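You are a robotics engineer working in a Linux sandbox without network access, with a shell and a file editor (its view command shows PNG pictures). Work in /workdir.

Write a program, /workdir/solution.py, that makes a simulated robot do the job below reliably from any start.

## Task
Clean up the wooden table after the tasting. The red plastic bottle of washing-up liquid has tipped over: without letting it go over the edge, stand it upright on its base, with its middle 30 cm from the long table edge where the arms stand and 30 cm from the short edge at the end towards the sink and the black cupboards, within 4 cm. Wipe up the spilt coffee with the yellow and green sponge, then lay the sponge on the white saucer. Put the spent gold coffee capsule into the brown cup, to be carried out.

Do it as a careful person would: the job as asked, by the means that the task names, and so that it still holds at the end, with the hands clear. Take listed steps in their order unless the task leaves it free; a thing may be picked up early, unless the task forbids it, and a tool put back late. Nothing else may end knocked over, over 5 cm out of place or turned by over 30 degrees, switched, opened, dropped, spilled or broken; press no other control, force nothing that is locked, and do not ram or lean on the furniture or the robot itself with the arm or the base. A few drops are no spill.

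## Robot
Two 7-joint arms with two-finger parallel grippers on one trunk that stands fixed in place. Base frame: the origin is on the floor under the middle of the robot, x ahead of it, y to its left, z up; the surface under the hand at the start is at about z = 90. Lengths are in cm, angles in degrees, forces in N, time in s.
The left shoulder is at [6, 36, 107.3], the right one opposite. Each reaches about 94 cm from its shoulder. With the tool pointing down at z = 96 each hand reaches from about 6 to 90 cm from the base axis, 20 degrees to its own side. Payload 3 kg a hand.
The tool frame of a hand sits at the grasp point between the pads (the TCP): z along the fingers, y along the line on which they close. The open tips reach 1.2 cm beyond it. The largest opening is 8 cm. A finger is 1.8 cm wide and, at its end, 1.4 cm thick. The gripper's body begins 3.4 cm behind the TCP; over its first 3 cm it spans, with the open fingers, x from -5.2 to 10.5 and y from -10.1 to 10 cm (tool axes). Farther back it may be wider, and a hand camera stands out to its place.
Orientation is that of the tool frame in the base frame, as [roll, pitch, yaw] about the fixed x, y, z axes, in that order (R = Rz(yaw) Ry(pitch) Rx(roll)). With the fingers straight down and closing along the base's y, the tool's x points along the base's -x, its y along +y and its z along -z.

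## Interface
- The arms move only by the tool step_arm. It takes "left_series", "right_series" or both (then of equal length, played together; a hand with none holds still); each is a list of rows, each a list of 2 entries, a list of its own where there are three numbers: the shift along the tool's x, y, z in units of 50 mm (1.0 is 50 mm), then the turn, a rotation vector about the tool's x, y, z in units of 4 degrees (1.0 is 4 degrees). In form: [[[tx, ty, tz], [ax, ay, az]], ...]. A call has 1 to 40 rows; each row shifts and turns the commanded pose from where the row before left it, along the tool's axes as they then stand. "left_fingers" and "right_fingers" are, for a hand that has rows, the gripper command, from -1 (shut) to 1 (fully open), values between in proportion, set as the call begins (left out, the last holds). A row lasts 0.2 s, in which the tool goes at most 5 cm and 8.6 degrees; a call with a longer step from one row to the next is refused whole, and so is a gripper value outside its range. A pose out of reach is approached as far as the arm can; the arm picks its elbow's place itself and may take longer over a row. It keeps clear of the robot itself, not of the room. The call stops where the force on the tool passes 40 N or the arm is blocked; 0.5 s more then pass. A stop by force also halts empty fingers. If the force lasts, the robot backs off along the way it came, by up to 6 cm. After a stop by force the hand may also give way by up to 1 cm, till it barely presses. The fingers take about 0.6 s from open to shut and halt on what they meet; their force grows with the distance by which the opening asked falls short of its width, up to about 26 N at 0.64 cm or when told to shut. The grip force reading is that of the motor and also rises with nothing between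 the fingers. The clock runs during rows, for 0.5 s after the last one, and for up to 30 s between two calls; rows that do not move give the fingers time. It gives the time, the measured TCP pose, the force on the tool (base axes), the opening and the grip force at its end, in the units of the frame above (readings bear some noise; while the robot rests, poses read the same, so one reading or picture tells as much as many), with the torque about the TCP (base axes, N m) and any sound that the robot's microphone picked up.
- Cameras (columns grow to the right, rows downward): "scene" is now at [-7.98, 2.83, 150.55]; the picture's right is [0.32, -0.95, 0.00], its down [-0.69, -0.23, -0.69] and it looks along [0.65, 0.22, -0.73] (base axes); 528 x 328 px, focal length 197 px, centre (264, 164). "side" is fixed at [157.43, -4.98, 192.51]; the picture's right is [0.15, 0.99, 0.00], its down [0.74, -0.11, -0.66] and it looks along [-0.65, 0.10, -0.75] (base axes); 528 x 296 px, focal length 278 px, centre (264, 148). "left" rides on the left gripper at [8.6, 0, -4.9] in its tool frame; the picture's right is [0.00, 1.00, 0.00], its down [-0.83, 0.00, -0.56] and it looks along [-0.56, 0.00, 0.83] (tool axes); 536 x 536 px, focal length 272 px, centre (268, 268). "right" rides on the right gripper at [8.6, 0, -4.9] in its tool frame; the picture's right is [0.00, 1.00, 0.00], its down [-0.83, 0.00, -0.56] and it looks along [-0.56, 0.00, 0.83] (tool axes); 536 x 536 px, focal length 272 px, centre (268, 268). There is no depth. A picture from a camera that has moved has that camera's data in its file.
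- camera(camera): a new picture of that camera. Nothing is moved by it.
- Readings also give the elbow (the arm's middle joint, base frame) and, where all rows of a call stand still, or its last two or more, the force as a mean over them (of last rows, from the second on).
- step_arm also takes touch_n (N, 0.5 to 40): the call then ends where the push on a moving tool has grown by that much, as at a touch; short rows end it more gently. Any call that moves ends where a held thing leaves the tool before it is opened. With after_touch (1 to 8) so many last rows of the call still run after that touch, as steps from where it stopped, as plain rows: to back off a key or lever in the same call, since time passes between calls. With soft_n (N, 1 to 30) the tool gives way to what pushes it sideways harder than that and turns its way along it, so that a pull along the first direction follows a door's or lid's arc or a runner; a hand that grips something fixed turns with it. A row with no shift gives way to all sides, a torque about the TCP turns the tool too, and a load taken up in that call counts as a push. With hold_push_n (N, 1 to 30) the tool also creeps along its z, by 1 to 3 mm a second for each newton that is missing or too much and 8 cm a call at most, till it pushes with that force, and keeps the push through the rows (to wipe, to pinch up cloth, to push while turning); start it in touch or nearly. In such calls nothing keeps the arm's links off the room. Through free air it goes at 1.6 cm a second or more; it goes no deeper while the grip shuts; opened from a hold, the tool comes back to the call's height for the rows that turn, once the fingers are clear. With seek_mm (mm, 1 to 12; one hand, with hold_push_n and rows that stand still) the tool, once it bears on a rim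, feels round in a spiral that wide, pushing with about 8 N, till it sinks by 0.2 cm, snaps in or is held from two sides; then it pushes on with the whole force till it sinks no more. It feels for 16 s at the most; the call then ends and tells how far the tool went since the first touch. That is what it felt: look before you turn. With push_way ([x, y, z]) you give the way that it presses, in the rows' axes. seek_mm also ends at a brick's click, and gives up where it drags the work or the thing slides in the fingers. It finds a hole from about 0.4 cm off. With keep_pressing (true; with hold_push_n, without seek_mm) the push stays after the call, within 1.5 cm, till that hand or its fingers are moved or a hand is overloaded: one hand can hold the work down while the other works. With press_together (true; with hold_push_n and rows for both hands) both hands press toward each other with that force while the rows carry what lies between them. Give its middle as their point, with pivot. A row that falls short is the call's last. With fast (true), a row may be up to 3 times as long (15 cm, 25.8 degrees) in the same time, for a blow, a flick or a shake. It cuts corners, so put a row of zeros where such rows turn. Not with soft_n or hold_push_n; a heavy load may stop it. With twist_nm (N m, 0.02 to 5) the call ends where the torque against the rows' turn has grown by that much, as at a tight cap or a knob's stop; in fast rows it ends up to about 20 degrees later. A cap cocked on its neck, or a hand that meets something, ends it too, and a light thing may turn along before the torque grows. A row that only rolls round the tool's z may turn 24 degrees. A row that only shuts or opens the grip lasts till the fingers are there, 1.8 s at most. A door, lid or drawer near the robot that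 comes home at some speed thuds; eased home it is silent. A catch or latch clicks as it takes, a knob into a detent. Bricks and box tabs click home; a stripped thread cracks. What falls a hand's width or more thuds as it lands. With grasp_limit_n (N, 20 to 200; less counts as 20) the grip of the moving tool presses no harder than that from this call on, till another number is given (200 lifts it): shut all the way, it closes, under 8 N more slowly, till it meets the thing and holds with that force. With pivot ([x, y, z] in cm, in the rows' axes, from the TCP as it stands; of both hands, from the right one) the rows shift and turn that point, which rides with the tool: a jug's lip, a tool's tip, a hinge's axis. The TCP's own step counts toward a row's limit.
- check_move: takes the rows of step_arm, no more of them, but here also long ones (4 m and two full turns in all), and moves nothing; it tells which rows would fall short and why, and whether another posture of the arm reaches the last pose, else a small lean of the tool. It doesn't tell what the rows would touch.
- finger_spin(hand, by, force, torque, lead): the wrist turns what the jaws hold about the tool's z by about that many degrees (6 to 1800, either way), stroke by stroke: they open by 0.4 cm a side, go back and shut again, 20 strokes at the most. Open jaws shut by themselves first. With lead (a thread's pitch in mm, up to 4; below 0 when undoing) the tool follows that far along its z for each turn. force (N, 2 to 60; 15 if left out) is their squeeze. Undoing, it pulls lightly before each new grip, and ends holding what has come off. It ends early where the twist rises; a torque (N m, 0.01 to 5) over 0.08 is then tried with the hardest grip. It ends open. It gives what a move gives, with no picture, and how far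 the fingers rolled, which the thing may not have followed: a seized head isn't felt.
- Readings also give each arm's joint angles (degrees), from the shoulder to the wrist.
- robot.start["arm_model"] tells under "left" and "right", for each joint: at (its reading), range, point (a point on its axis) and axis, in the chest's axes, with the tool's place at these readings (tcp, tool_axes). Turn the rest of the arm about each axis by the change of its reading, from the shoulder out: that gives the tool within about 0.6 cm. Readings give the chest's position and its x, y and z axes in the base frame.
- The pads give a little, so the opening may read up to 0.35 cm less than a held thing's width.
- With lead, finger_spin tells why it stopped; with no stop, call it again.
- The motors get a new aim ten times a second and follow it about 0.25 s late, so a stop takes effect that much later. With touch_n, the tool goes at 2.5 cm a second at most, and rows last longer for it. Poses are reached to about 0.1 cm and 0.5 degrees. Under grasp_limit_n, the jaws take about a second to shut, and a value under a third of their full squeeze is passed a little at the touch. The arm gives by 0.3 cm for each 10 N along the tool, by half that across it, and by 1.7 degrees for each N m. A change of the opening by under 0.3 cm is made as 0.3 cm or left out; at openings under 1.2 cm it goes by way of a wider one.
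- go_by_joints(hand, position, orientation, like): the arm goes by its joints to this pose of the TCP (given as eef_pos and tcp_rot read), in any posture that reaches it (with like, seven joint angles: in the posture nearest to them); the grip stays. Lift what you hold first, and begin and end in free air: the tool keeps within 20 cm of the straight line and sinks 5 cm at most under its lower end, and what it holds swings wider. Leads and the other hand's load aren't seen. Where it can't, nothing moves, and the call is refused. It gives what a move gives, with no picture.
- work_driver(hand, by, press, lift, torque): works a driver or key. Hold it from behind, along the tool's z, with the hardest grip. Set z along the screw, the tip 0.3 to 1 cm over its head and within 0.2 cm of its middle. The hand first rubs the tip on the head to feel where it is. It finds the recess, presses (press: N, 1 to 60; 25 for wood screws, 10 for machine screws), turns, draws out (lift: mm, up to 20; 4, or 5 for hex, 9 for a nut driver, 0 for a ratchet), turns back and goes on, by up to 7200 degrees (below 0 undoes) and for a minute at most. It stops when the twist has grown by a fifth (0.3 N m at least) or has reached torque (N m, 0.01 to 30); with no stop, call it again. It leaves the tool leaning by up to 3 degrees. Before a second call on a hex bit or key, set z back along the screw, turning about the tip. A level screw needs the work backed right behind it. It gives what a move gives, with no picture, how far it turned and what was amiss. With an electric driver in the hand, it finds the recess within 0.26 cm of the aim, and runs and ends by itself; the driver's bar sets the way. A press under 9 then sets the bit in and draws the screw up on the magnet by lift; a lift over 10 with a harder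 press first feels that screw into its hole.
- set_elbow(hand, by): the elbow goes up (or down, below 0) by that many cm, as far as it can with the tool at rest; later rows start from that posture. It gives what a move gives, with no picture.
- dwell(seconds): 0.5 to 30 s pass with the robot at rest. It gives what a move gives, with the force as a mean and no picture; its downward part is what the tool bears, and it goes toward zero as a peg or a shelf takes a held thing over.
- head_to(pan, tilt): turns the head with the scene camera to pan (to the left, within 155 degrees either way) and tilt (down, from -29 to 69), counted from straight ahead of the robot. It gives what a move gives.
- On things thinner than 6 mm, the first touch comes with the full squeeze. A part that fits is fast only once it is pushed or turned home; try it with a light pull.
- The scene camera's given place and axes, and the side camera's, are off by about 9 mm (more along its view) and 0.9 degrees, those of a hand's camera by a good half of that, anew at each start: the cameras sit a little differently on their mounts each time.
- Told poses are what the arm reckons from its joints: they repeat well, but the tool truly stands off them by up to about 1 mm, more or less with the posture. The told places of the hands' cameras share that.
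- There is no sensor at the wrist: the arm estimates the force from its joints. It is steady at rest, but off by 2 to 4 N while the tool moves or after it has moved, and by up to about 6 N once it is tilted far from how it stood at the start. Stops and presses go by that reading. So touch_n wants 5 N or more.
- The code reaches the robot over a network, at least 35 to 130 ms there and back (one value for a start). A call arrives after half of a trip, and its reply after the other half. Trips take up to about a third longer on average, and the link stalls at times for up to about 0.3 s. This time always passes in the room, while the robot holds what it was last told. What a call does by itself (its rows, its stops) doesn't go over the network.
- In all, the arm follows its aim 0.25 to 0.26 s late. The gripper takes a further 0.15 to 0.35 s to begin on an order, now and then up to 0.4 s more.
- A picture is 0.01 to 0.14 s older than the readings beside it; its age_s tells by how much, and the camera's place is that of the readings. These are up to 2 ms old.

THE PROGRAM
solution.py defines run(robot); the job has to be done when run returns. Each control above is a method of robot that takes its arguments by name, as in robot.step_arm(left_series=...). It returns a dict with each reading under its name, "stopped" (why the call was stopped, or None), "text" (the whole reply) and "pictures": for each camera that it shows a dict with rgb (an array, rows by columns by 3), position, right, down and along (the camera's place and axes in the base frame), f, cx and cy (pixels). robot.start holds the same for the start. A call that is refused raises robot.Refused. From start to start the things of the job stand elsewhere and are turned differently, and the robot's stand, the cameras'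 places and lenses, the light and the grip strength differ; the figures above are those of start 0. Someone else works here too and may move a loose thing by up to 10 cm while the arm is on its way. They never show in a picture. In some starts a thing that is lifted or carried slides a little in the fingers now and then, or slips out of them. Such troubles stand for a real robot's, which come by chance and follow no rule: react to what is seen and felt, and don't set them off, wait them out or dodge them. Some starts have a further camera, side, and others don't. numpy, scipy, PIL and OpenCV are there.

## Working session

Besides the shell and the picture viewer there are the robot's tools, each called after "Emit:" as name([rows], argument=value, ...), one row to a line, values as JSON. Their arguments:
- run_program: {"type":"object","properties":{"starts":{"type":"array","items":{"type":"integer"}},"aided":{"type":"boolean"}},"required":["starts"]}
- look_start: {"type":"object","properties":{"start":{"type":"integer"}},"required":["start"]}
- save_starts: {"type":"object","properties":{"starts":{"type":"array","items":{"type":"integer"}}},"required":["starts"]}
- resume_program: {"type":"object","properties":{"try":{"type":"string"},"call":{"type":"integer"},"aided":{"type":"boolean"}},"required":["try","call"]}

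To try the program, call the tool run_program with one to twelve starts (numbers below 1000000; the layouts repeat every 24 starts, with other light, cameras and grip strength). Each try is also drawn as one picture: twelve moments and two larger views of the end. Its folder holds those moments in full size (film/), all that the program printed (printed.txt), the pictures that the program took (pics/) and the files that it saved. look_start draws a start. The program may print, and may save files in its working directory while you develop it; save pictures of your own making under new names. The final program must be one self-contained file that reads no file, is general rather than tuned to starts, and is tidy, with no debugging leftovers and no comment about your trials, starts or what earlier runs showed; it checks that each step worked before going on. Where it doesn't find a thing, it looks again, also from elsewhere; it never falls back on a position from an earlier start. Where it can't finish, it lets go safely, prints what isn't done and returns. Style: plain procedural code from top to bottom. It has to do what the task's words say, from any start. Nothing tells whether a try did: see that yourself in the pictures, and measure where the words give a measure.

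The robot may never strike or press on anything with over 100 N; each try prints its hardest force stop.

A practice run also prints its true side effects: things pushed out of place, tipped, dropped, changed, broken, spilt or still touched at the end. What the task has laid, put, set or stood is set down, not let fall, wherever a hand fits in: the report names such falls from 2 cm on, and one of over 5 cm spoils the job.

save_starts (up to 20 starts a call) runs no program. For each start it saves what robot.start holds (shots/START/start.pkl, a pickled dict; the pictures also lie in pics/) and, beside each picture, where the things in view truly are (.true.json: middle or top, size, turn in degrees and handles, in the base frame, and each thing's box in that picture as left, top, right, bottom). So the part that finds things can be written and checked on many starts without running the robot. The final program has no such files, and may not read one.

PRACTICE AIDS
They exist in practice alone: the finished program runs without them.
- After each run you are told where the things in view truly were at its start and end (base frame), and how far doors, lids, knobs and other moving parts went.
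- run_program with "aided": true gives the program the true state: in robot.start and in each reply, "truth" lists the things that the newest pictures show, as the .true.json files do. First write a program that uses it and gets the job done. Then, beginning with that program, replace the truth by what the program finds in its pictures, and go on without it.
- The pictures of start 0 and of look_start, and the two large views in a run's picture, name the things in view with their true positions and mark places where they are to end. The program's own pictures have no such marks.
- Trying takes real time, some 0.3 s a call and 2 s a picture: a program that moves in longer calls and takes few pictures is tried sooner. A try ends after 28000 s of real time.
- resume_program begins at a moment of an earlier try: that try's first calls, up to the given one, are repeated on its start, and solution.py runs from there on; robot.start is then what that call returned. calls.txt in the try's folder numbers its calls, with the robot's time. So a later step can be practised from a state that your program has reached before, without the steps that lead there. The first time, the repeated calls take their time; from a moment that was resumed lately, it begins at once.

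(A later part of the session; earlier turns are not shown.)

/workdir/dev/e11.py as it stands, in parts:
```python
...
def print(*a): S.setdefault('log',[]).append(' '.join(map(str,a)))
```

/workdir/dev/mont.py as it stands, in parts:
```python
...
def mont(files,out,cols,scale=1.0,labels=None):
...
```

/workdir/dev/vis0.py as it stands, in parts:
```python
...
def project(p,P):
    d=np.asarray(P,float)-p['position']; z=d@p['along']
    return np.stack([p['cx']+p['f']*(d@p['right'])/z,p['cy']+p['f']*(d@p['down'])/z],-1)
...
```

Emit:
run_program(starts=[38,39,16,17,18,19,20,21,22,23,24,29], aided=true)

```text
start 38: the program ran to its end; ended at 55 s after 25 calls; force stops 0; side effects: sponge was laid on the spill, not wiped over it; picture: runs/020_start38/film.png
truly, at the start (base frame, cm): washing-up liquid middle [53.6, -9.1, 92.5], turned -96.0 degrees; tasting table top [70.0, 2.4, 90.0], turned -90.0 degrees; sponge middle [45.3, 27.1, 91.6]; saucer middle [55.7, -3.2, 93.6], turned 138.0 degrees; coffee capsule middle [83.1, -0.2, 91.3], turned -146.0 degrees; coffee cup middle [95.5, 10.9, 92.9], turned -165.0 degrees; coffee bag middle [89.2, -13.1, 99.2], turned -109.0 degrees; kitchen scale tare button middle [54.2, 37.5, 91.9], slid to -0.0 (shut 0.0, open 0.2); server lid middle [88.3, 33.3, 101.7], turned -86.0 degrees; tamper middle [38.8, -7.0, 94.1], turned -90.0 degrees; kitchen scale middle [62.8, 43.0, 90.9], turned -90.0 degrees; coffee server middle [88.2, 34.4, 96.0], turned -86.0 degrees
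truly, at the end (base frame, cm): washing-up liquid middle [53.6, -9.1, 92.5], turned -96.0 degrees; tasting table top [70.0, 2.4, 90.0], turned -90.0 degrees; sponge middle [45.3, 27.1, 91.6]; saucer middle [55.7, -3.2, 93.6], turned 138.0 degrees; coffee capsule middle [83.1, -0.2, 91.3], turned -146.0 degrees; coffee cup middle [95.5, 10.9, 92.9], turned -165.0 degrees; coffee bag middle [89.2, -13.1, 99.2], turned -109.0 degrees; tamper middle [38.8, -7.0, 94.1], turned -90.0 degrees; teaspoon middle [90.0, -35.0, 90.7], turned -90.0 degrees; server lid middle [88.3, 33.3, 101.7], turned -86.0 degrees; coffee server middle [88.2, 34.4, 96.0], turned -86.0 degrees
truly, parts that move: kitchen scale tare button slides from 0 (shut) to 2 (open) mm: -0 at the start, -0 to -0 on the way, -0 at the end

start 39: the program ran to its end; ended at 58 s after 25 calls; force stops 0; side effects: sponge was laid on the spill, not wiped over it; picture: runs/020_start39/film.png
truly, at the start (base frame, cm): washing-up liquid middle [45.9, -10.3, 92.5], turned -91.0 degrees; tasting table top [70.0, -7.5, 90.0], turned -90.0 degrees; sponge middle [32.9, 21.1, 91.6]; saucer middle [58.7, 4.1, 91.0], turned -115.0 degrees; coffee capsule middle [79.1, -4.1, 91.3], turned -154.0 degrees; coffee cup middle [92.7, -2.4, 92.9], turned 27.0 degrees; kitchen scale tare button middle [47.4, 34.1, 91.9], slid to -0.0 (shut 0.0, open 0.2); kitchen scale middle [56.0, 39.6, 90.9], turned -90.0 degrees; server lid middle [88.3, 23.3, 101.7], turned -86.0 degrees; coffee server middle [88.2, 24.4, 96.0], turned -86.0 degrees; tamper middle [31.9, -10.4, 94.1], turned -90.0 degrees
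truly, at the end (base frame, cm): washing-up liquid middle [45.9, -10.3, 92.5], turned -91.0 degrees; tasting table top [70.0, -7.5, 90.0], turned -90.0 degrees; sponge middle [32.9, 21.1, 91.6]; saucer middle [58.7, 4.1, 91.0], turned -115.0 degrees; coffee capsule middle [79.1, -4.1, 91.3], turned -154.0 degrees; coffee cup middle [92.7, -2.4, 92.9], turned 27.0 degrees; coffee bag middle [89.2, -23.1, 99.2], turned -109.0 degrees; server lid middle [88.3, 23.3, 101.7], turned -86.0 degrees; coffee server middle [88.2, 24.4, 96.0], turned -86.0 degrees
truly, parts that move: kitchen scale tare button slides from 0 (shut) to 2 (open) mm: -0 at the start, -0 to -0 on the way, -0 at the end

start 16: the program ran to its end; ended at 55 s after 25 calls; force stops 0; side effects: sponge was laid on the spill, not wiped over it; picture: runs/020_start16/film.png
truly, at the start (base frame, cm): washing-up liquid middle [55.9, -3.7, 92.5], turned -91.0 degrees; tasting table top [80.0, 2.4, 90.0], turned -90.0 degrees; sponge middle [36.5, 23.7, 91.6]; saucer middle [69.2, 24.7, 91.0], turned 122.0 degrees; coffee capsule middle [58.1, 10.3, 91.3], turned -12.0 degrees; coffee cup middle [91.5, 7.3, 92.9], turned -102.0 degrees; kitchen scale tare button middle [57.4, 40.7, 91.9], slid to -0.0 (shut 0.0, open 0.2); kitchen scale middle [66.0, 46.2, 90.9], turned -90.0 degrees
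truly, at the end (base frame, cm): washing-up liquid middle [55.9, -3.7, 92.5], turned -91.0 degrees; tasting table top [80.0, 2.4, 90.0], turned -90.0 degrees; sponge middle [36.5, 23.7, 91.6]; saucer middle [69.2, 24.7, 91.0], turned 122.0 degrees; coffee capsule middle [58.1, 10.3, 91.3], turned -12.0 degrees; coffee cup middle [91.5, 7.3, 92.9], turned -102.0 degrees; tamper middle [41.9, -3.8, 94.1], turned -90.0 degrees; kitchen scale middle [66.0, 46.2, 90.9], turned -90.0 degrees
truly, parts that move: kitchen scale tare button slides from 0 (shut) to 2 (open) mm: -0 at the start, -0 to -0 on the way, -0 at the end

start 17: the program ran to its end; ended at 56 s after 25 calls; force stops 0; side effects: sponge was laid on the spill, not wiped over it; picture: runs/020_start17/film.png
truly, at the start (base frame, cm): washing-up liquid middle [46.6, -1.7, 93.5], turned -90.0 degrees; tasting table top [70.0, 2.4, 90.0], turned -90.0 degrees; sponge middle [30.9, 53.1, 91.6]; saucer middle [52.5, -1.9, 91.7], turned -153.0 degrees; coffee capsule middle [76.7, 13.9, 91.3], turned -147.0 degrees; coffee cup middle [94.5, 7.9, 92.9], turned 132.0 degrees; kitchen scale tare button middle [47.4, 42.8, 91.9], slid to -0.0 (shut 0.0, open 0.2); kitchen scale middle [56.0, 48.3, 90.9], turned -90.0 degrees; coffee bag middle [89.2, -13.1, 99.2], turned -109.0 degrees
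truly, at the end (base frame, cm): washing-up liquid middle [46.6, -1.7, 93.5], turned -90.0 degrees; tasting table top [70.0, 2.4, 90.0], turned -90.0 degrees; sponge middle [30.9, 53.1, 91.6]; saucer middle [52.5, -1.9, 91.7], turned -153.0 degrees; coffee capsule middle [76.7, 13.9, 91.3], turned -147.0 degrees; coffee cup middle [94.5, 7.9, 92.9], turned 132.0 degrees; server lid middle [88.3, 33.3, 101.7], turned -86.0 degrees; coffee server middle [88.2, 34.4, 96.0], turned -86.0 degrees; coffee bag middle [89.2, -13.1, 99.2], turned -109.0 degrees; kitchen scale middle [56.0, 48.3, 90.9], turned -90.0 degrees
truly, parts that move: kitchen scale tare button slides from 0 (shut) to 2 (open) mm: -0 at the start, -0 to -0 on the way, -0 at the end

start 18: the program ran to its end; ended at 52 s after 25 calls; force stops 0; side effects: sponge was laid on the spill, not wiped over it; picture: runs/020_start18/film.png
truly, at the start (base frame, cm): washing-up liquid middle [56.3, -36.9, 92.5], turned -91.0 degrees; tasting table top [70.0, -27.5, 90.0], turned -90.0 degrees; sponge middle [29.7, -4.5, 91.6]; saucer middle [63.0, -18.6, 91.0], turned -3.0 degrees; coffee capsule middle [89.2, -11.6, 91.3], turned -138.0 degrees; coffee cup middle [99.1, -28.8, 92.9], turned -94.0 degrees; tamper middle [42.3, -37.0, 94.1], turned -90.0 degrees; kitchen scale tare button middle [57.8, 7.5, 91.9], slid to -0.0 (shut 0.0, open 0.2); kitchen scale middle [66.4, 13.0, 90.9], turned -90.0 degrees; server lid middle [88.3, 3.3, 101.7], turned -86.0 degrees; coffee server middle [88.2, 4.4, 96.0], turned -86.0 degrees
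truly, at the end (base frame, cm): washing-up liquid middle [56.3, -36.9, 92.5], turned -91.0 degrees; tasting table top [70.0, -27.5, 90.0], turned -90.0 degrees; sponge middle [29.7, -4.5, 91.6]; saucer middle [63.0, -18.6, 91.0], turned -3.0 degrees; coffee capsule middle [89.2, -11.6, 91.3], turned -138.0 degrees; coffee cup middle [99.1, -28.8, 92.9], turned -94.0 degrees; server lid middle [88.3, 3.3, 101.7], turned -86.0 degrees; coffee server middle [88.2, 4.4, 96.0], turned -86.0 degrees; coffee bag middle [89.2, -43.1, 99.2], turned -109.0 degrees; kitchen scale middle [66.4, 13.0, 90.9], turned -90.0 degrees; tamper middle [42.3, -37.0, 94.1], turned -90.0 degrees
truly, parts that move: kitchen scale tare button slides from 0 (shut) to 2 (open) mm: -0 at the start, -0 to -0 on the way, -0 at the end

start 19: the program ran to its end; ended at 57 s after 25 calls; force stops 0; side effects: sponge was laid on the spill, not wiped over it; picture: runs/020_start19/film.png
truly, at the start (base frame, cm): washing-up liquid middle [46.6, 2.9, 92.5], turned -108.0 degrees; tasting table top [70.0, 7.5, 90.0], turned -90.0 degrees; sponge middle [34.1, 30.9, 91.6]; saucer middle [55.2, 5.7, 93.5], turned -44.0 degrees; coffee capsule middle [51.0, 30.1, 91.3], turned 27.0 degrees; coffee cup middle [94.8, 24.4, 92.9], turned 10.0 degrees; kitchen scale tare button middle [47.4, 48.9, 91.9], slid to -0.0 (shut 0.0, open 0.2); kitchen scale middle [56.0, 54.4, 90.9], turned -90.0 degrees; tamper middle [32.0, 4.4, 94.1], turned -90.0 degrees
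truly, at the end (base frame, cm): washing-up liquid middle [46.6, 2.9, 92.5], turned -108.0 degrees; tasting table top [70.0, 7.5, 90.0], turned -90.0 degrees; sponge middle [34.1, 30.9, 91.6]; saucer middle [55.2, 5.7, 93.5], turned -44.0 degrees; coffee capsule middle [51.0, 30.1, 91.3], turned 27.0 degrees; coffee cup middle [94.8, 24.4, 92.9], turned 10.0 degrees; kitchen scale tare button middle [47.4, 48.9, 91.9], slid to -0.0 (shut 0.0, open 0.2); kitchen scale middle [56.0, 54.4, 90.9], turned -90.0 degrees; tamper middle [32.0, 4.4, 94.1], turned -90.0 degrees; server lid middle [88.3, 38.3, 101.7], turned -86.0 degrees; coffee server middle [88.2, 39.4, 96.0], turned -86.0 degrees
truly, parts that move: kitchen scale tare button slides from 0 (shut) to 2 (open) mm: -0 at the start, -0 to -0 on the way, -0 at the end

start 20: the program ran to its end; ended at 52 s after 25 calls; force stops 0; side effects: sponge was laid on the spill, not wiped over it; picture: runs/020_start20/film.png
truly, at the start (base frame, cm): washing-up liquid middle [55.3, -6.9, 92.5], turned -91.0 degrees; tasting table top [70.0, 2.5, 90.0], turned -90.0 degrees; sponge middle [34.6, 40.4, 91.6]; saucer middle [52.7, 25.4, 91.0], turned -90.0 degrees; coffee capsule middle [60.1, -1.9, 91.3], turned -13.0 degrees; coffee cup middle [94.3, 14.9, 92.9], turned 100.0 degrees; kitchen scale tare button middle [56.8, 37.5, 91.9], slid to -0.0 (shut 0.0, open 0.2); tamper middle [41.3, -7.0, 94.1], turned -90.0 degrees; kitchen scale middle [65.4, 43.0, 90.9], turned -90.0 degrees
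truly, at the end (base frame, cm): washing-up liquid middle [55.3, -6.9, 92.5], turned -91.0 degrees; tasting table top [70.0, 2.5, 90.0], turned -90.0 degrees; sponge middle [34.6, 40.4, 91.6]; saucer middle [52.7, 25.4, 91.0], turned -90.0 degrees; coffee capsule middle [60.1, -1.9, 91.3], turned -13.0 degrees; coffee cup middle [94.3, 14.9, 92.9], turned 100.0 degrees; tamper middle [41.3, -7.0, 94.1], turned -90.0 degrees; coffee bag middle [89.2, -13.1, 99.2], turned -109.0 degrees
truly, parts that move: kitchen scale tare button slides from 0 (shut) to 2 (open) mm: -0 at the start, -0 to -0 on the way, -0 at the end

start 21: the program ran to its end; ended at 55 s after 25 calls; force stops 0; side effects: sponge was laid on the spill, not wiped over it; picture: runs/020_start21/film.png
truly, at the start (base frame, cm): washing-up liquid middle [59.4, 3.1, 92.5], turned -91.0 degrees; tasting table top [75.0, 12.4, 90.0], turned -90.0 degrees; sponge middle [36.4, 36.6, 91.6]; saucer middle [66.3, 20.1, 91.0], turned -22.0 degrees; coffee capsule middle [76.7, 4.7, 91.3], turned -26.0 degrees; coffee cup middle [95.2, 26.9, 92.9], turned 179.0 degrees; tamper middle [45.4, 3.0, 94.1], turned -90.0 degrees; kitchen scale tare button middle [60.9, 47.5, 91.9], slid to -0.0 (shut 0.0, open 0.2)
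truly, at the end (base frame, cm): washing-up liquid middle [59.4, 3.1, 92.5], turned -91.0 degrees; tasting table top [75.0, 12.4, 90.0], turned -90.0 degrees; sponge middle [36.4, 36.6, 91.6]; saucer middle [66.3, 20.1, 91.0], turned -22.0 degrees; coffee capsule middle [76.7, 4.7, 91.3], turned -26.0 degrees; coffee cup middle [95.2, 26.9, 92.9], turned 179.0 degrees; coffee bag middle [94.2, -3.1, 99.2], turned -109.0 degrees; tamper middle [45.4, 3.0, 94.1], turned -90.0 degrees; teaspoon middle [95.0, -25.0, 90.7], turned -90.0 degrees; server lid middle [93.3, 43.3, 101.7], turned -86.0 degrees; coffee server middle [93.2, 44.4, 96.0], turned -86.0 degrees
truly, parts that move: kitchen scale tare button slides from 0 (shut) to 2 (open) mm: -0 at the start, -0 to -0 on the way, -0 at the end

start 22: the program ran to its end; ended at 55 s after 25 calls; force stops 0; side effects: sponge was laid on the spill, not wiped over it; picture: runs/020_start22/film.png
truly, at the start (base frame, cm): washing-up liquid middle [55.9, -6.9, 92.5], turned -91.0 degrees; tasting table top [70.0, 2.4, 90.0], turned -90.0 degrees; sponge middle [44.2, 52.4, 91.6]; saucer middle [55.9, 11.7, 91.0], turned -28.0 degrees; coffee capsule middle [74.5, -12.4, 91.3], turned 116.0 degrees; coffee cup middle [92.3, 10.1, 92.9], turned 6.0 degrees; tamper middle [41.9, -7.0, 94.1], turned -90.0 degrees; kitchen scale tare button middle [57.4, 37.5, 91.9], slid to -0.0 (shut 0.0, open 0.2); kitchen scale middle [66.0, 43.0, 90.9], turned -90.0 degrees
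truly, at the end (base frame, cm): washing-up liquid middle [55.9, -6.9, 92.5], turned -91.0 degrees; tasting table top [70.0, 2.4, 90.0], turned -90.0 degrees; sponge middle [44.2, 52.4, 91.6]; saucer middle [55.9, 11.7, 91.0], turned -28.0 degrees; coffee capsule middle [74.5, -12.4, 91.3], turned 116.0 degrees; coffee cup middle [92.3, 10.1, 92.9], turned 6.0 degrees; coffee bag middle [89.2, -13.1, 99.2], turned -109.0 degrees; tamper middle [41.9, -7.0, 94.1], turned -90.0 degrees; teaspoon middle [90.0, -35.0, 90.7], turned -90.0 degrees
truly, parts that move: kitchen scale tare button slides from 0 (shut) to 2 (open) mm: -0 at the start, -0 to -0 on the way, -0 at the end

start 23: the program ran to its end; ended at 52 s after 25 calls; force stops 0; side effects: sponge was laid on the spill, not wiped over it; picture: runs/020_start23/film.png
truly, at the start (base frame, cm): washing-up liquid middle [50.0, 13.1, 92.5], turned -91.0 degrees; tasting table top [70.0, 22.4, 90.0], turned -90.0 degrees; sponge middle [35.3, 72.0, 91.6]; saucer middle [64.8, 43.6, 91.0], turned 170.0 degrees; coffee capsule middle [65.4, 14.2, 91.3], turned -23.0 degrees; coffee cup middle [100.3, 29.7, 92.9], turned 116.0 degrees; tamper middle [36.0, 13.0, 94.1], turned -90.0 degrees
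truly, at the end (base frame, cm): washing-up liquid middle [50.0, 13.1, 92.5], turned -91.0 degrees; tasting table top [70.0, 22.4, 90.0], turned -90.0 degrees; sponge middle [35.3, 72.0, 91.6]; saucer middle [64.8, 43.6, 91.0], turned 170.0 degrees; coffee capsule middle [65.4, 14.2, 91.3], turned -23.0 degrees; coffee cup middle [100.3, 29.7, 92.9], turned 116.0 degrees; tamper middle [36.0, 13.0, 94.1], turned -90.0 degrees; coffee bag middle [89.2, 6.9, 99.2], turned -109.0 degrees; teaspoon middle [90.0, -15.0, 90.7], turned -90.0 degrees
truly, parts that move: kitchen scale tare button slides from 0 (shut) to 2 (open) mm: -0 at the start, -0 to -0 on the way, -0 at the end

start 24: the program ran to its end; ended at 55 s after 25 calls; force stops 0; side effects: sponge was laid on the spill, not wiped over it; picture: runs/020_start24/film.png
truly, at the start (base frame, cm): washing-up liquid middle [49.9, 13.1, 92.5], turned -91.0 degrees; tasting table top [70.0, 22.5, 90.0], turned -90.0 degrees; sponge middle [29.1, 53.3, 91.6]; saucer middle [77.1, 35.9, 91.0], turned -175.0 degrees; coffee capsule middle [63.7, 10.3, 91.3], turned 37.0 degrees; coffee cup middle [98.1, 22.7, 92.9], turned 102.0 degrees; kitchen scale tare button middle [51.4, 57.5, 91.9], slid to -0.0 (shut 0.0, open 0.2); tamper middle [35.9, 13.0, 94.1], turned -90.0 degrees
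truly, at the end (base frame, cm): washing-up liquid middle [49.9, 13.1, 92.5], turned -91.0 degrees; tasting table top [70.0, 22.5, 90.0], turned -90.0 degrees; sponge middle [29.1, 53.3, 91.6]; saucer middle [77.1, 35.9, 91.0], turned -175.0 degrees; coffee capsule middle [63.7, 10.3, 91.3], turned 37.0 degrees; coffee cup middle [98.1, 22.7, 92.9], turned 102.0 degrees; tamper middle [35.9, 13.0, 94.1], turned -90.0 degrees; coffee bag middle [89.2, 6.9, 99.2], turned -109.0 degrees; teaspoon middle [90.0, -15.0, 90.7], turned -90.0 degrees
truly, parts that move: kitchen scale tare button slides from 0 (shut) to 2 (open) mm: -0 at the start, -0 to -0 on the way, -0 at the end

start 29: the program ran to its end; ended at 54 s after 25 calls; force stops 0; side effects: sponge was laid on the spill, not wiped over it; picture: runs/020_start29/film.png
truly, at the start (base frame, cm): washing-up liquid middle [55.5, -36.9, 92.5], turned -91.0 degrees; tasting table top [70.0, -27.6, 90.0], turned -90.0 degrees; sponge middle [25.1, -3.8, 91.6]; saucer middle [65.9, -12.4, 91.0], turned -109.0 degrees; coffee capsule middle [83.9, -15.6, 91.3], turned -117.0 degrees; coffee cup middle [99.4, -19.5, 92.9], turned 156.0 degrees; kitchen scale tare button middle [57.0, 7.5, 91.9], slid to -0.0 (shut 0.0, open 0.2); kitchen scale middle [65.6, 13.0, 90.9], turned -90.0 degrees; server lid middle [88.3, 3.3, 101.7], turned -86.0 degrees; tamper middle [41.5, -37.0, 94.1], turned -90.0 degrees; coffee server middle [88.2, 4.4, 96.0], turned -86.0 degrees
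truly, at the end (base frame, cm): washing-up liquid middle [55.5, -36.9, 92.5], turned -91.0 degrees; tasting table top [70.0, -27.6, 90.0], turned -90.0 degrees; sponge middle [25.1, -3.8, 91.6]; saucer middle [65.9, -12.4, 91.0], turned -109.0 degrees; coffee capsule middle [83.9, -15.6, 91.3], turned -117.0 degrees; coffee cup middle [99.4, -19.5, 92.9], turned 156.0 degrees; server lid middle [88.3, 3.3, 101.7], turned -86.0 degrees; coffee server middle [88.2, 4.4, 96.0], turned -86.0 degrees; coffee bag middle [89.2, -43.1, 99.2], turned -109.0 degrees; kitchen scale middle [65.6, 13.0, 90.9], turned -90.0 degrees; tamper middle [41.5, -37.0, 94.1], turned -90.0 degrees
truly, parts that move: kitchen scale tare button slides from 0 (shut) to 2 (open) mm: -0 at the start, -0 to -0 on the way, -0 at the end
```

```bash
cd /workdir && cat > dev/data.py <<'EOF'
import pickle,glob,numpy as np,re
def load():
    D={}
    for d in glob.glob('/workdir/runs/019_*')+glob.glob('/workdir/runs/020_*'):
        s=int(d.split('start')[-1]); pics=pickle.load(open(d+'/pics.pkl','rb')); T={}
        for p in pics:
            t=p.get('truth')
            if t:
                for x in (t['things'] if isinstance(t,dict) else t): T[x['name']]=x
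        D[s]=(pics,T)
    return dict(sorted(D.items()))
EOF
cat > dev/t1.py <<'EOF'
import sys; sys.path.insert(0,'dev')
from data import *; from vis0 import *; from mont import mont
D=load(); ims=[]; lab=[]
for s,(pics,T) in D.items():
    c=np.array(T['coffee capsule']['centre']); k=0; row=[]
    for p in pics:
        if p['tag'] in('far','near','capsule') or (p['tag']=='start' and p['cam']!='scene'):
            uv=project(p,c)
            if 15<uv[0]<520 and 15<uv[1]<(345 if abs(uv[0]-268)>80 else 480):
                r=int(3.5*p['f']/((c-p['position'])@p['along']))
                im=cv2.getRectSubPix(p['rgb'],(2*r,2*r),tuple(map(float,uv))); row.append(cv2.resize(im[...,::-1],(100,100),interpolation=cv2.INTER_CUBIC))
    row=row[-6:]
    ims+=row+[np.zeros((100,100,3),np.uint8)]*(6-len(row)); lab+=[s]+['']*5
mont(ims,'dev/m.png',18,1.0,lab)
EOF
python3 dev/t1.py
```

```text
(no output)
```

View /workdir/dev/m.png

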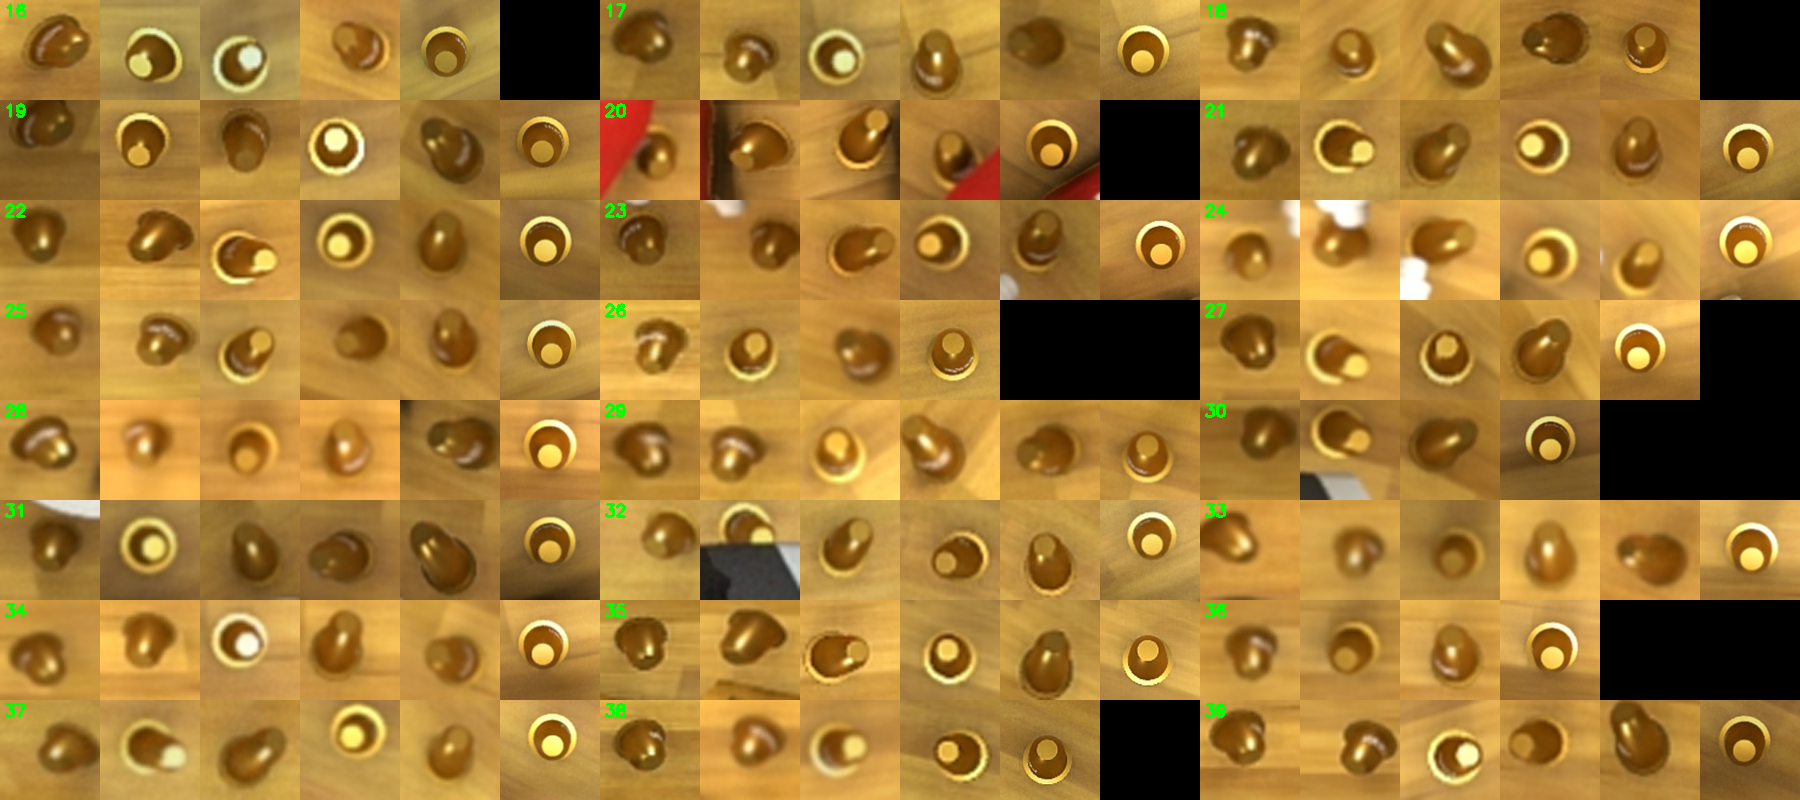

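```bash
cd /workdir && cat > dev/t2.py <<'EOF'
import sys; sys.path.insert(0,'dev')
from data import *; from vis0 import *; from mont import mont
D=load(); ims=[]
def woodcol(rgb):
    f=rgb.reshape(-1,3).astype(np.float32)+1; r,g,b=f.T
    m=(g/r>0.6)&(g/r<0.95)&(b/r<0.6)&(r>60)
    return np.median(f[m],0)
for s,(pics,T) in D.items():
    print(s,' '.join('%s:%d,%.2f,%.2f'%(p['cam'][0],w[0],w[1]/w[0],w[2]/w[0]) for p in pics for w in [woodcol(p['rgb'])]))
for s,k in ((33,3),(24,4),(31,4),(20,6)):
    p=D[s][0][k]; f=cv2.GaussianBlur(p['rgb'].astype(np.float32),(0,0),0.8)+4; n=f/(woodcol(p['rgb'])+4)
    ims+=[p['rgb'][...,::-1]]+[cv2.applyColorMap(np.clip(x*128,0,255).astype(np.uint8),cv2.COLORMAP_TURBO) for x in (n[...,0],1+2*(n[...,1]/n[...,0]-1),n[...,2]/n[...,0])]
mont(ims,'dev/m.png',4,0.85)
EOF
python3 dev/t2.py
```

```text
16 s:178,0.72,0.33 r:193,0.76,0.35 l:149,0.82,0.40 l:162,0.82,0.40 l:160,0.82,0.40 r:180,0.74,0.33 r:223,0.75,0.34 s:192,0.73,0.33 r:182,0.74,0.35 l:146,0.82,0.41 l:162,0.82,0.41
17 s:191,0.70,0.29 r:160,0.76,0.34 l:172,0.78,0.35 l:161,0.78,0.34 l:183,0.78,0.34 r:157,0.75,0.32 r:185,0.76,0.33 s:200,0.70,0.30 r:159,0.75,0.34 l:167,0.77,0.37 l:188,0.79,0.35
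18 s:149,0.70,0.30 r:183,0.72,0.31 l:183,0.76,0.33 l:193,0.76,0.33 l:201,0.76,0.34 r:167,0.72,0.31 r:180,0.73,0.32 s:163,0.71,0.31 r:163,0.73,0.36 l:187,0.75,0.33 r:163,0.72,0.31
19 s:176,0.72,0.32 r:147,0.77,0.35 l:174,0.76,0.34 l:191,0.76,0.34 l:198,0.76,0.34 r:156,0.77,0.35 r:167,0.77,0.35 s:196,0.73,0.33 r:153,0.77,0.36 l:175,0.76,0.36 l:182,0.76,0.35
20 s:174,0.73,0.32 r:194,0.71,0.31 l:180,0.72,0.31 l:185,0.71,0.31 l:187,0.72,0.31 r:162,0.70,0.30 r:176,0.71,0.30 s:178,0.73,0.33 r:170,0.71,0.32 l:172,0.72,0.34 r:168,0.70,0.31
21 s:147,0.75,0.33 r:183,0.73,0.33 l:160,0.76,0.34 l:182,0.76,0.34 l:186,0.76,0.34 r:180,0.73,0.32 r:189,0.73,0.32 s:152,0.76,0.33 r:182,0.73,0.35 l:176,0.76,0.37 l:185,0.76,0.35
22 s:201,0.74,0.33 r:170,0.76,0.35 l:177,0.73,0.32 l:190,0.74,0.32 l:187,0.74,0.32 r:177,0.76,0.34 r:178,0.76,0.34 s:207,0.74,0.33 r:163,0.77,0.37 l:170,0.74,0.34 r:164,0.76,0.35
23 s:208,0.72,0.32 r:155,0.73,0.32 l:171,0.70,0.30 l:184,0.71,0.30 l:199,0.71,0.31 r:171,0.73,0.32 r:152,0.73,0.32 s:215,0.72,0.32 r:152,0.72,0.34 l:168,0.70,0.34 l:201,0.71,0.31
24 s:177,0.76,0.36 r:222,0.76,0.36 l:237,0.75,0.36 l:220,0.75,0.35 l:243,0.75,0.36 r:218,0.75,0.35 r:223,0.75,0.35 s:182,0.76,0.36 r:201,0.75,0.37 l:228,0.75,0.37 l:241,0.76,0.36
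25 s:204,0.74,0.32 r:185,0.74,0.32 l:188,0.77,0.37 l:173,0.77,0.35 l:197,0.77,0.36 r:188,0.73,0.32 r:192,0.73,0.32 s:210,0.74,0.33 r:174,0.72,0.34 l:175,0.78,0.38 l:187,0.78,0.37
26 s:208,0.75,0.33 r:202,0.74,0.34 l:214,0.77,0.37 l:189,0.77,0.35 l:206,0.77,0.36 r:200,0.74,0.32 r:204,0.74,0.32 s:214,0.75,0.33 r:185,0.74,0.34 l:176,0.77,0.38 l:188,0.77,0.35
27 s:205,0.77,0.34 r:183,0.74,0.32 l:189,0.74,0.31 l:199,0.74,0.33 l:235,0.74,0.33 r:161,0.74,0.31 r:186,0.74,0.32 s:216,0.76,0.34 r:171,0.74,0.33 l:212,0.74,0.33 l:226,0.74,0.33
28 s:206,0.77,0.37 r:195,0.77,0.36 l:236,0.72,0.33 l:230,0.73,0.32 l:242,0.72,0.33 r:171,0.77,0.35 r:192,0.77,0.35 s:211,0.77,0.37 r:195,0.77,0.38 l:235,0.73,0.35 l:229,0.72,0.33
29 s:165,0.70,0.30 r:186,0.74,0.32 l:207,0.75,0.34 l:223,0.75,0.34 l:221,0.76,0.34 r:181,0.73,0.31 r:183,0.74,0.32 s:180,0.71,0.31 r:194,0.74,0.35 l:219,0.75,0.34 r:184,0.73,0.32
30 s:170,0.77,0.35 r:163,0.74,0.34 l:155,0.73,0.32 l:153,0.73,0.31 l:160,0.73,0.32 r:169,0.75,0.34 r:172,0.75,0.33 s:176,0.78,0.36 r:157,0.75,0.39 l:148,0.73,0.34 r:152,0.74,0.34
31 s:169,0.76,0.36 r:184,0.75,0.38 l:148,0.75,0.34 l:156,0.75,0.34 l:153,0.76,0.35 r:165,0.74,0.36 r:175,0.75,0.37 s:174,0.76,0.36 r:181,0.75,0.39 l:131,0.74,0.37 l:168,0.76,0.36
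32 s:186,0.78,0.38 r:178,0.77,0.38 l:189,0.79,0.39 l:172,0.79,0.38 l:182,0.79,0.39 r:190,0.77,0.37 r:201,0.77,0.37 s:207,0.79,0.39 r:176,0.77,0.38 l:176,0.79,0.41 l:196,0.79,0.40
33 s:200,0.74,0.34 r:213,0.72,0.32 l:209,0.76,0.36 l:199,0.76,0.35 l:233,0.76,0.36 r:216,0.72,0.32 r:194,0.72,0.31 s:216,0.74,0.36 r:213,0.74,0.36 l:196,0.77,0.38 l:213,0.77,0.36
34 s:218,0.77,0.35 r:213,0.75,0.35 l:219,0.75,0.35 l:203,0.74,0.33 l:213,0.74,0.34 r:201,0.75,0.34 r:217,0.75,0.34 s:224,0.77,0.36 r:198,0.76,0.37 l:185,0.75,0.36 l:206,0.74,0.33
35 s:159,0.82,0.40 r:181,0.78,0.38 l:174,0.75,0.35 l:190,0.76,0.35 l:191,0.76,0.36 r:173,0.77,0.36 r:188,0.77,0.36 s:184,0.83,0.41 r:170,0.78,0.36 l:190,0.76,0.37 r:194,0.77,0.36
36 s:209,0.79,0.37 r:181,0.76,0.34 l:199,0.75,0.34 l:199,0.75,0.34 l:221,0.76,0.35 r:175,0.76,0.33 r:195,0.76,0.33 s:220,0.79,0.38 r:168,0.76,0.34 l:183,0.75,0.36 l:214,0.76,0.36
37 s:155,0.74,0.34 r:197,0.78,0.38 l:165,0.77,0.36 l:176,0.78,0.36 l:188,0.78,0.37 r:199,0.78,0.37 r:218,0.78,0.37 s:174,0.75,0.34 r:206,0.78,0.39 l:173,0.78,0.38 r:206,0.78,0.38
38 s:178,0.75,0.33 r:184,0.77,0.35 l:201,0.73,0.32 l:179,0.73,0.31 l:203,0.73,0.32 r:169,0.76,0.34 r:171,0.77,0.33 s:190,0.76,0.34 r:174,0.78,0.37 l:190,0.73,0.36 r:165,0.76,0.33
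39 s:162,0.73,0.31 r:182,0.73,0.33 l:172,0.74,0.33 l:176,0.74,0.32 l:183,0.74,0.33 r:187,0.73,0.32 r:181,0.73,0.31 s:167,0.73,0.32 r:179,0.73,0.33 l:162,0.73,0.35 r:141,0.72,0.31
```

View /workdir/dev/m.png

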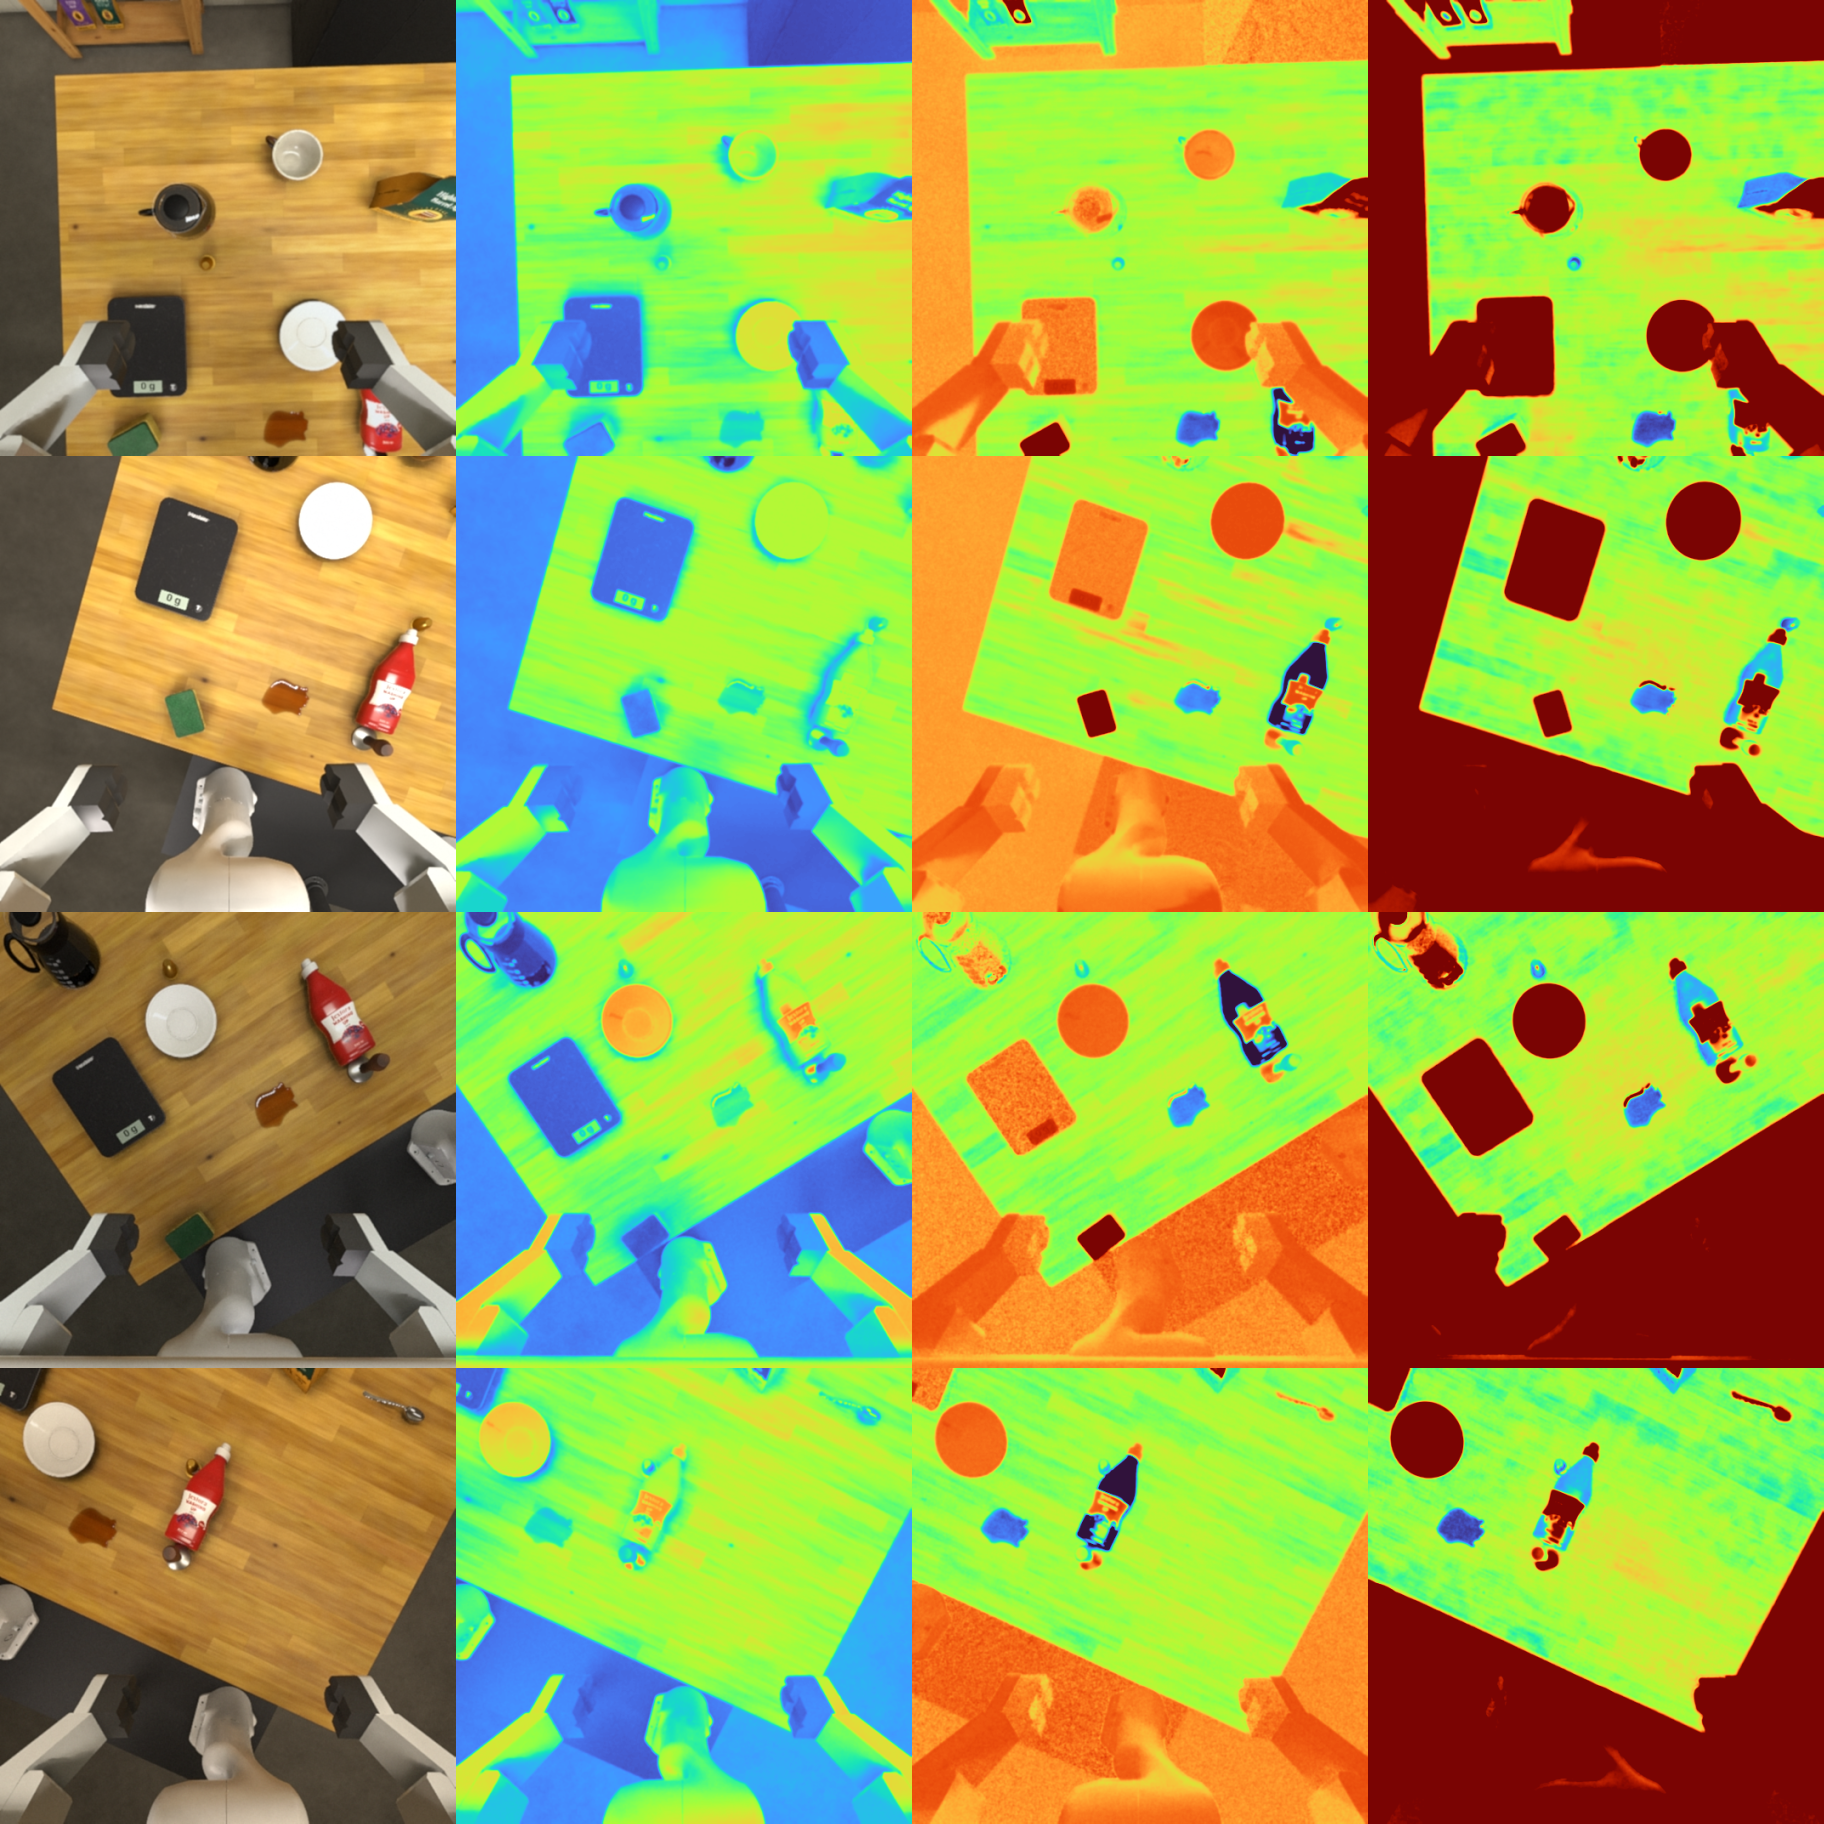

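```bash
cd /workdir && cat > dev/t3.py <<'EOF'
import sys; sys.path.insert(0,'dev')
from data import *; from vis0 import *; from mont import mont
np.set_printoptions(precision=2,suppress=True,linewidth=200)
D=load(); acc={}
def feats(rgb):
    f=cv2.GaussianBlur(rgb.astype(np.float32),(0,0),0.7)+4; r,g,b=f.reshape(-1,3).T
    w=np.median(f.reshape(-1,3)[(g/r>0.6)&(g/r<0.95)&(b/r<0.6)&(r>60)],0); n=f/w
    return np.dstack([n[...,0],n[...,1]/n[...,0],n[...,2]/n[...,0]])
rng=np.random.default_rng(0)
def disc(c,r,z,r0=0):
    a=rng.uniform(0,6.28,200); q=np.sqrt(rng.uniform(r0**2,r*r,200)); return np.c_[c[0]+q*np.cos(a),c[1]+q*np.sin(a),np.full(200,z)]
for s,(pics,T) in D.items():
    t=T['tasting table']['top']
    P=[p for p in pics if p['tag']=='near' and p['cam']=='left'][0]
    F=feats(P['rgb']); m=((F[...,1]>0.58)&(F[...,1]<0.8)&(F[...,2]<0.45)).astype(np.uint8); m[345:]=0
    n,lab,st,ce=cv2.connectedComponentsWithStats(m); k=1+st[1:,4].argmax(); u,v=ce[k]
    d=P['along']+np.array(P['right'])*(u-P['cx'])/P['f']+np.array(P['down'])*(v-P['cy'])/P['f']; sp=P['position']+d*(90-P['position'][2])/d[2]
    print(s,'spill',sp[:2],'rel',sp[:2]-t[:2],'area %.0f'%(st[k,4]*((P['position'][2]-90)/P['f'])**2))
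    b=np.array(T['washing-up liquid']['centre']); h=np.radians(T['washing-up liquid']['yaw']+90)
    regs={'wood':np.r_[disc([t[0]-20,t[1]-38],14,90),disc([t[0]+8,t[1]+12],3,90)[:0],disc([t[0]+38,t[1]-50],6,90)],'spill':disc(sp,2,90),'sponge':disc(T['sponge']['centre'],2,93.2),'saucer':disc(T['saucer']['centre'],5,91.5),
      'cup':disc(T['coffee cup']['centre'],2.5,95.9),'caps':disc(T['coffee capsule']['centre'],1.2,91.0),'red':disc(b[:2]+3*np.array([np.cos(h),np.sin(h)]),1.2,94),'tamper':disc(T['tamper']['centre'],0.8,96),'jug':disc(T['coffee server']['centre'],4,93),'scale':disc(T['kitchen scale']['centre'],4,91.8)}
    for p in pics:
        if p['cam']=='scene': continue
        F=feats(p['rgb'])
        for k,X in regs.items():
            if T['saucer']['tilt'] and k in('red','saucer'): continue
            uv=project(p,X); ok=(uv[:,0]>2)&(uv[:,0]<533)&(uv[:,1]>2)&(uv[:,1]<340)&((X-p['position'])@p['along']>0)
            if p['tag'] in ('far','near'): acc.setdefault(k,[]).append(F[uv[ok,1].astype(int),uv[ok,0].astype(int)])
for k,v in acc.items():
    v=np.concatenate(v); print(k,len(v))
    for i,nm in enumerate('lgb'): print('   ',nm,np.percentile(v[:,i],[0.1,1,5,25,50,75,95,99,99.9]))
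EOF
python3 dev/t3.py
```

```text
16 spill [47.98 13.39] rel [-32.02  10.99] area 44
17 spill [38.05 13.89] rel [-31.95  11.49] area 47
18 spill [ 38.23 -16.8 ] rel [-31.77  10.7 ] area 46
19 spill [38.99 18.74] rel [-31.01  11.24] area 45
20 spill [38.87 11.5 ] rel [-31.13   9.  ] area 49
21 spill [43.6  22.93] rel [-31.4   10.53] area 45
22 spill [38.35 12.82] rel [-31.65  10.42] area 46
23 spill [39.21 31.93] rel [-30.79   9.53] area 44
24 spill [38.92 33.38] rel [-31.08  10.88] area 40
25 spill [38.94 22.7 ] rel [-31.06  10.2 ] area 43
26 spill [43.6  17.46] rel [-31.4    9.96] area 45
27 spill [37.65 43.53] rel [-32.35  11.13] area 43
28 spill [38.59 22.86] rel [-31.41  10.36] area 41
29 spill [ 39.11 -16.7 ] rel [-30.89  10.9 ] area 45
30 spill [38.5  12.77] rel [-31.5   10.27] area 47
31 spill [38.73  2.7 ] rel [-31.27  10.3 ] area 44
32 spill [44.48 17.5 ] rel [-30.52  10.1 ] area 40
33 spill [38.31 22.4 ] rel [-31.69  10.  ] area 42
34 spill [39.1  23.42] rel [-30.9   10.92] area 42
35 spill [48.78 18.39] rel [-31.22  10.99] area 45
36 spill [38.03 22.96] rel [-31.97  10.56] area 43
37 spill [38.3 22.6] rel [-31.7  10.2] area 42
38 spill [38.84 13.11] rel [-31.16  10.71] area 41
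39 spill [37.9   2.47] rel [-32.1    9.97] area 47
wood 10277
    l [0.76 0.9  0.96 1.01 1.04 1.08 1.13 1.16 1.19]
    g [0.93 0.95 0.97 1.   1.01 1.03 1.05 1.06 1.07]
    b [0.83 0.86 0.89 0.94 1.02 1.1  1.2  1.26 1.29]
spill 9515
    l [0.54 0.59 0.63 0.67 0.72 0.76 0.8  0.82 0.97]
    g [0.59 0.61 0.62 0.64 0.66 0.68 0.69 0.73 0.92]
    b [0.09 0.11 0.13 0.16 0.22 0.28 0.32 0.36 0.77]
sponge 6400
    l [0.24 0.25 0.26 0.29 0.31 0.33 0.39 0.41 0.43]
    g [1.62 1.82 1.88 2.   2.13 2.19 2.26 2.31 2.35]
    b [2.24 2.7  2.76 2.81 2.85 2.89 2.96 3.   3.05]
saucer 10423
    l [0.99 1.05 1.1  1.18 1.25 1.29 1.36 1.4  1.43]
    g [1.25 1.26 1.27 1.28 1.3  1.32 1.34 1.38 1.39]
    b [2.41 2.46 2.48 2.54 2.6  2.71 2.85 2.94 3.  ]
cup 9616
    l [0.71 0.75 0.8  0.89 0.96 1.02 1.16 1.25 1.35]
    g [1.21 1.23 1.23 1.25 1.25 1.26 1.28 1.3  1.33]
    b [2.11 2.18 2.22 2.28 2.32 2.37 2.48 2.6  2.7 ]
caps 14208
    l [0.34 0.49 0.59 0.65 0.73 0.89 1.28 1.42 1.59]
    g [0.72 0.74 0.77 0.82 0.9  0.99 1.19 1.28 1.33]
    b [0.11 0.14 0.17 0.33 0.58 0.88 1.51 2.2  2.57]
red 8354
    l [0.88 0.92 0.95 0.98 1.   1.04 1.09 1.18 1.39]
    g [0.27 0.28 0.29 0.3  0.31 0.33 0.5  0.81 1.05]
    b [0.42 0.44 0.46 0.49 0.51 0.55 0.93 1.61 2.14]
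tamper 9439
    l [0.27 0.3  0.33 0.4  0.51 0.62 0.69 0.73 0.99]
    g [0.75 0.77 0.79 0.83 0.9  0.99 1.06 1.09 1.25]
    b [0.71 0.9  0.98 1.08 1.35 1.71 1.93 2.01 2.6 ]
jug 8970
    l [0.07 0.08 0.09 0.13 0.18 0.33 0.49 1.08 1.34]
    g [0.86 0.95 0.99 1.13 1.21 1.25 1.29 1.33 1.38]
    b [0.78 0.97 1.2  1.8  2.19 2.4  2.6  2.85 3.09]
scale 4963
    l [0.21 0.21 0.22 0.24 0.25 0.26 0.27 0.28 0.3 ]
    g [1.19 1.21 1.22 1.24 1.25 1.26 1.29 1.31 1.33]
    b [2.38 2.41 2.44 2.49 2.52 2.55 2.62 2.67 2.72]
```

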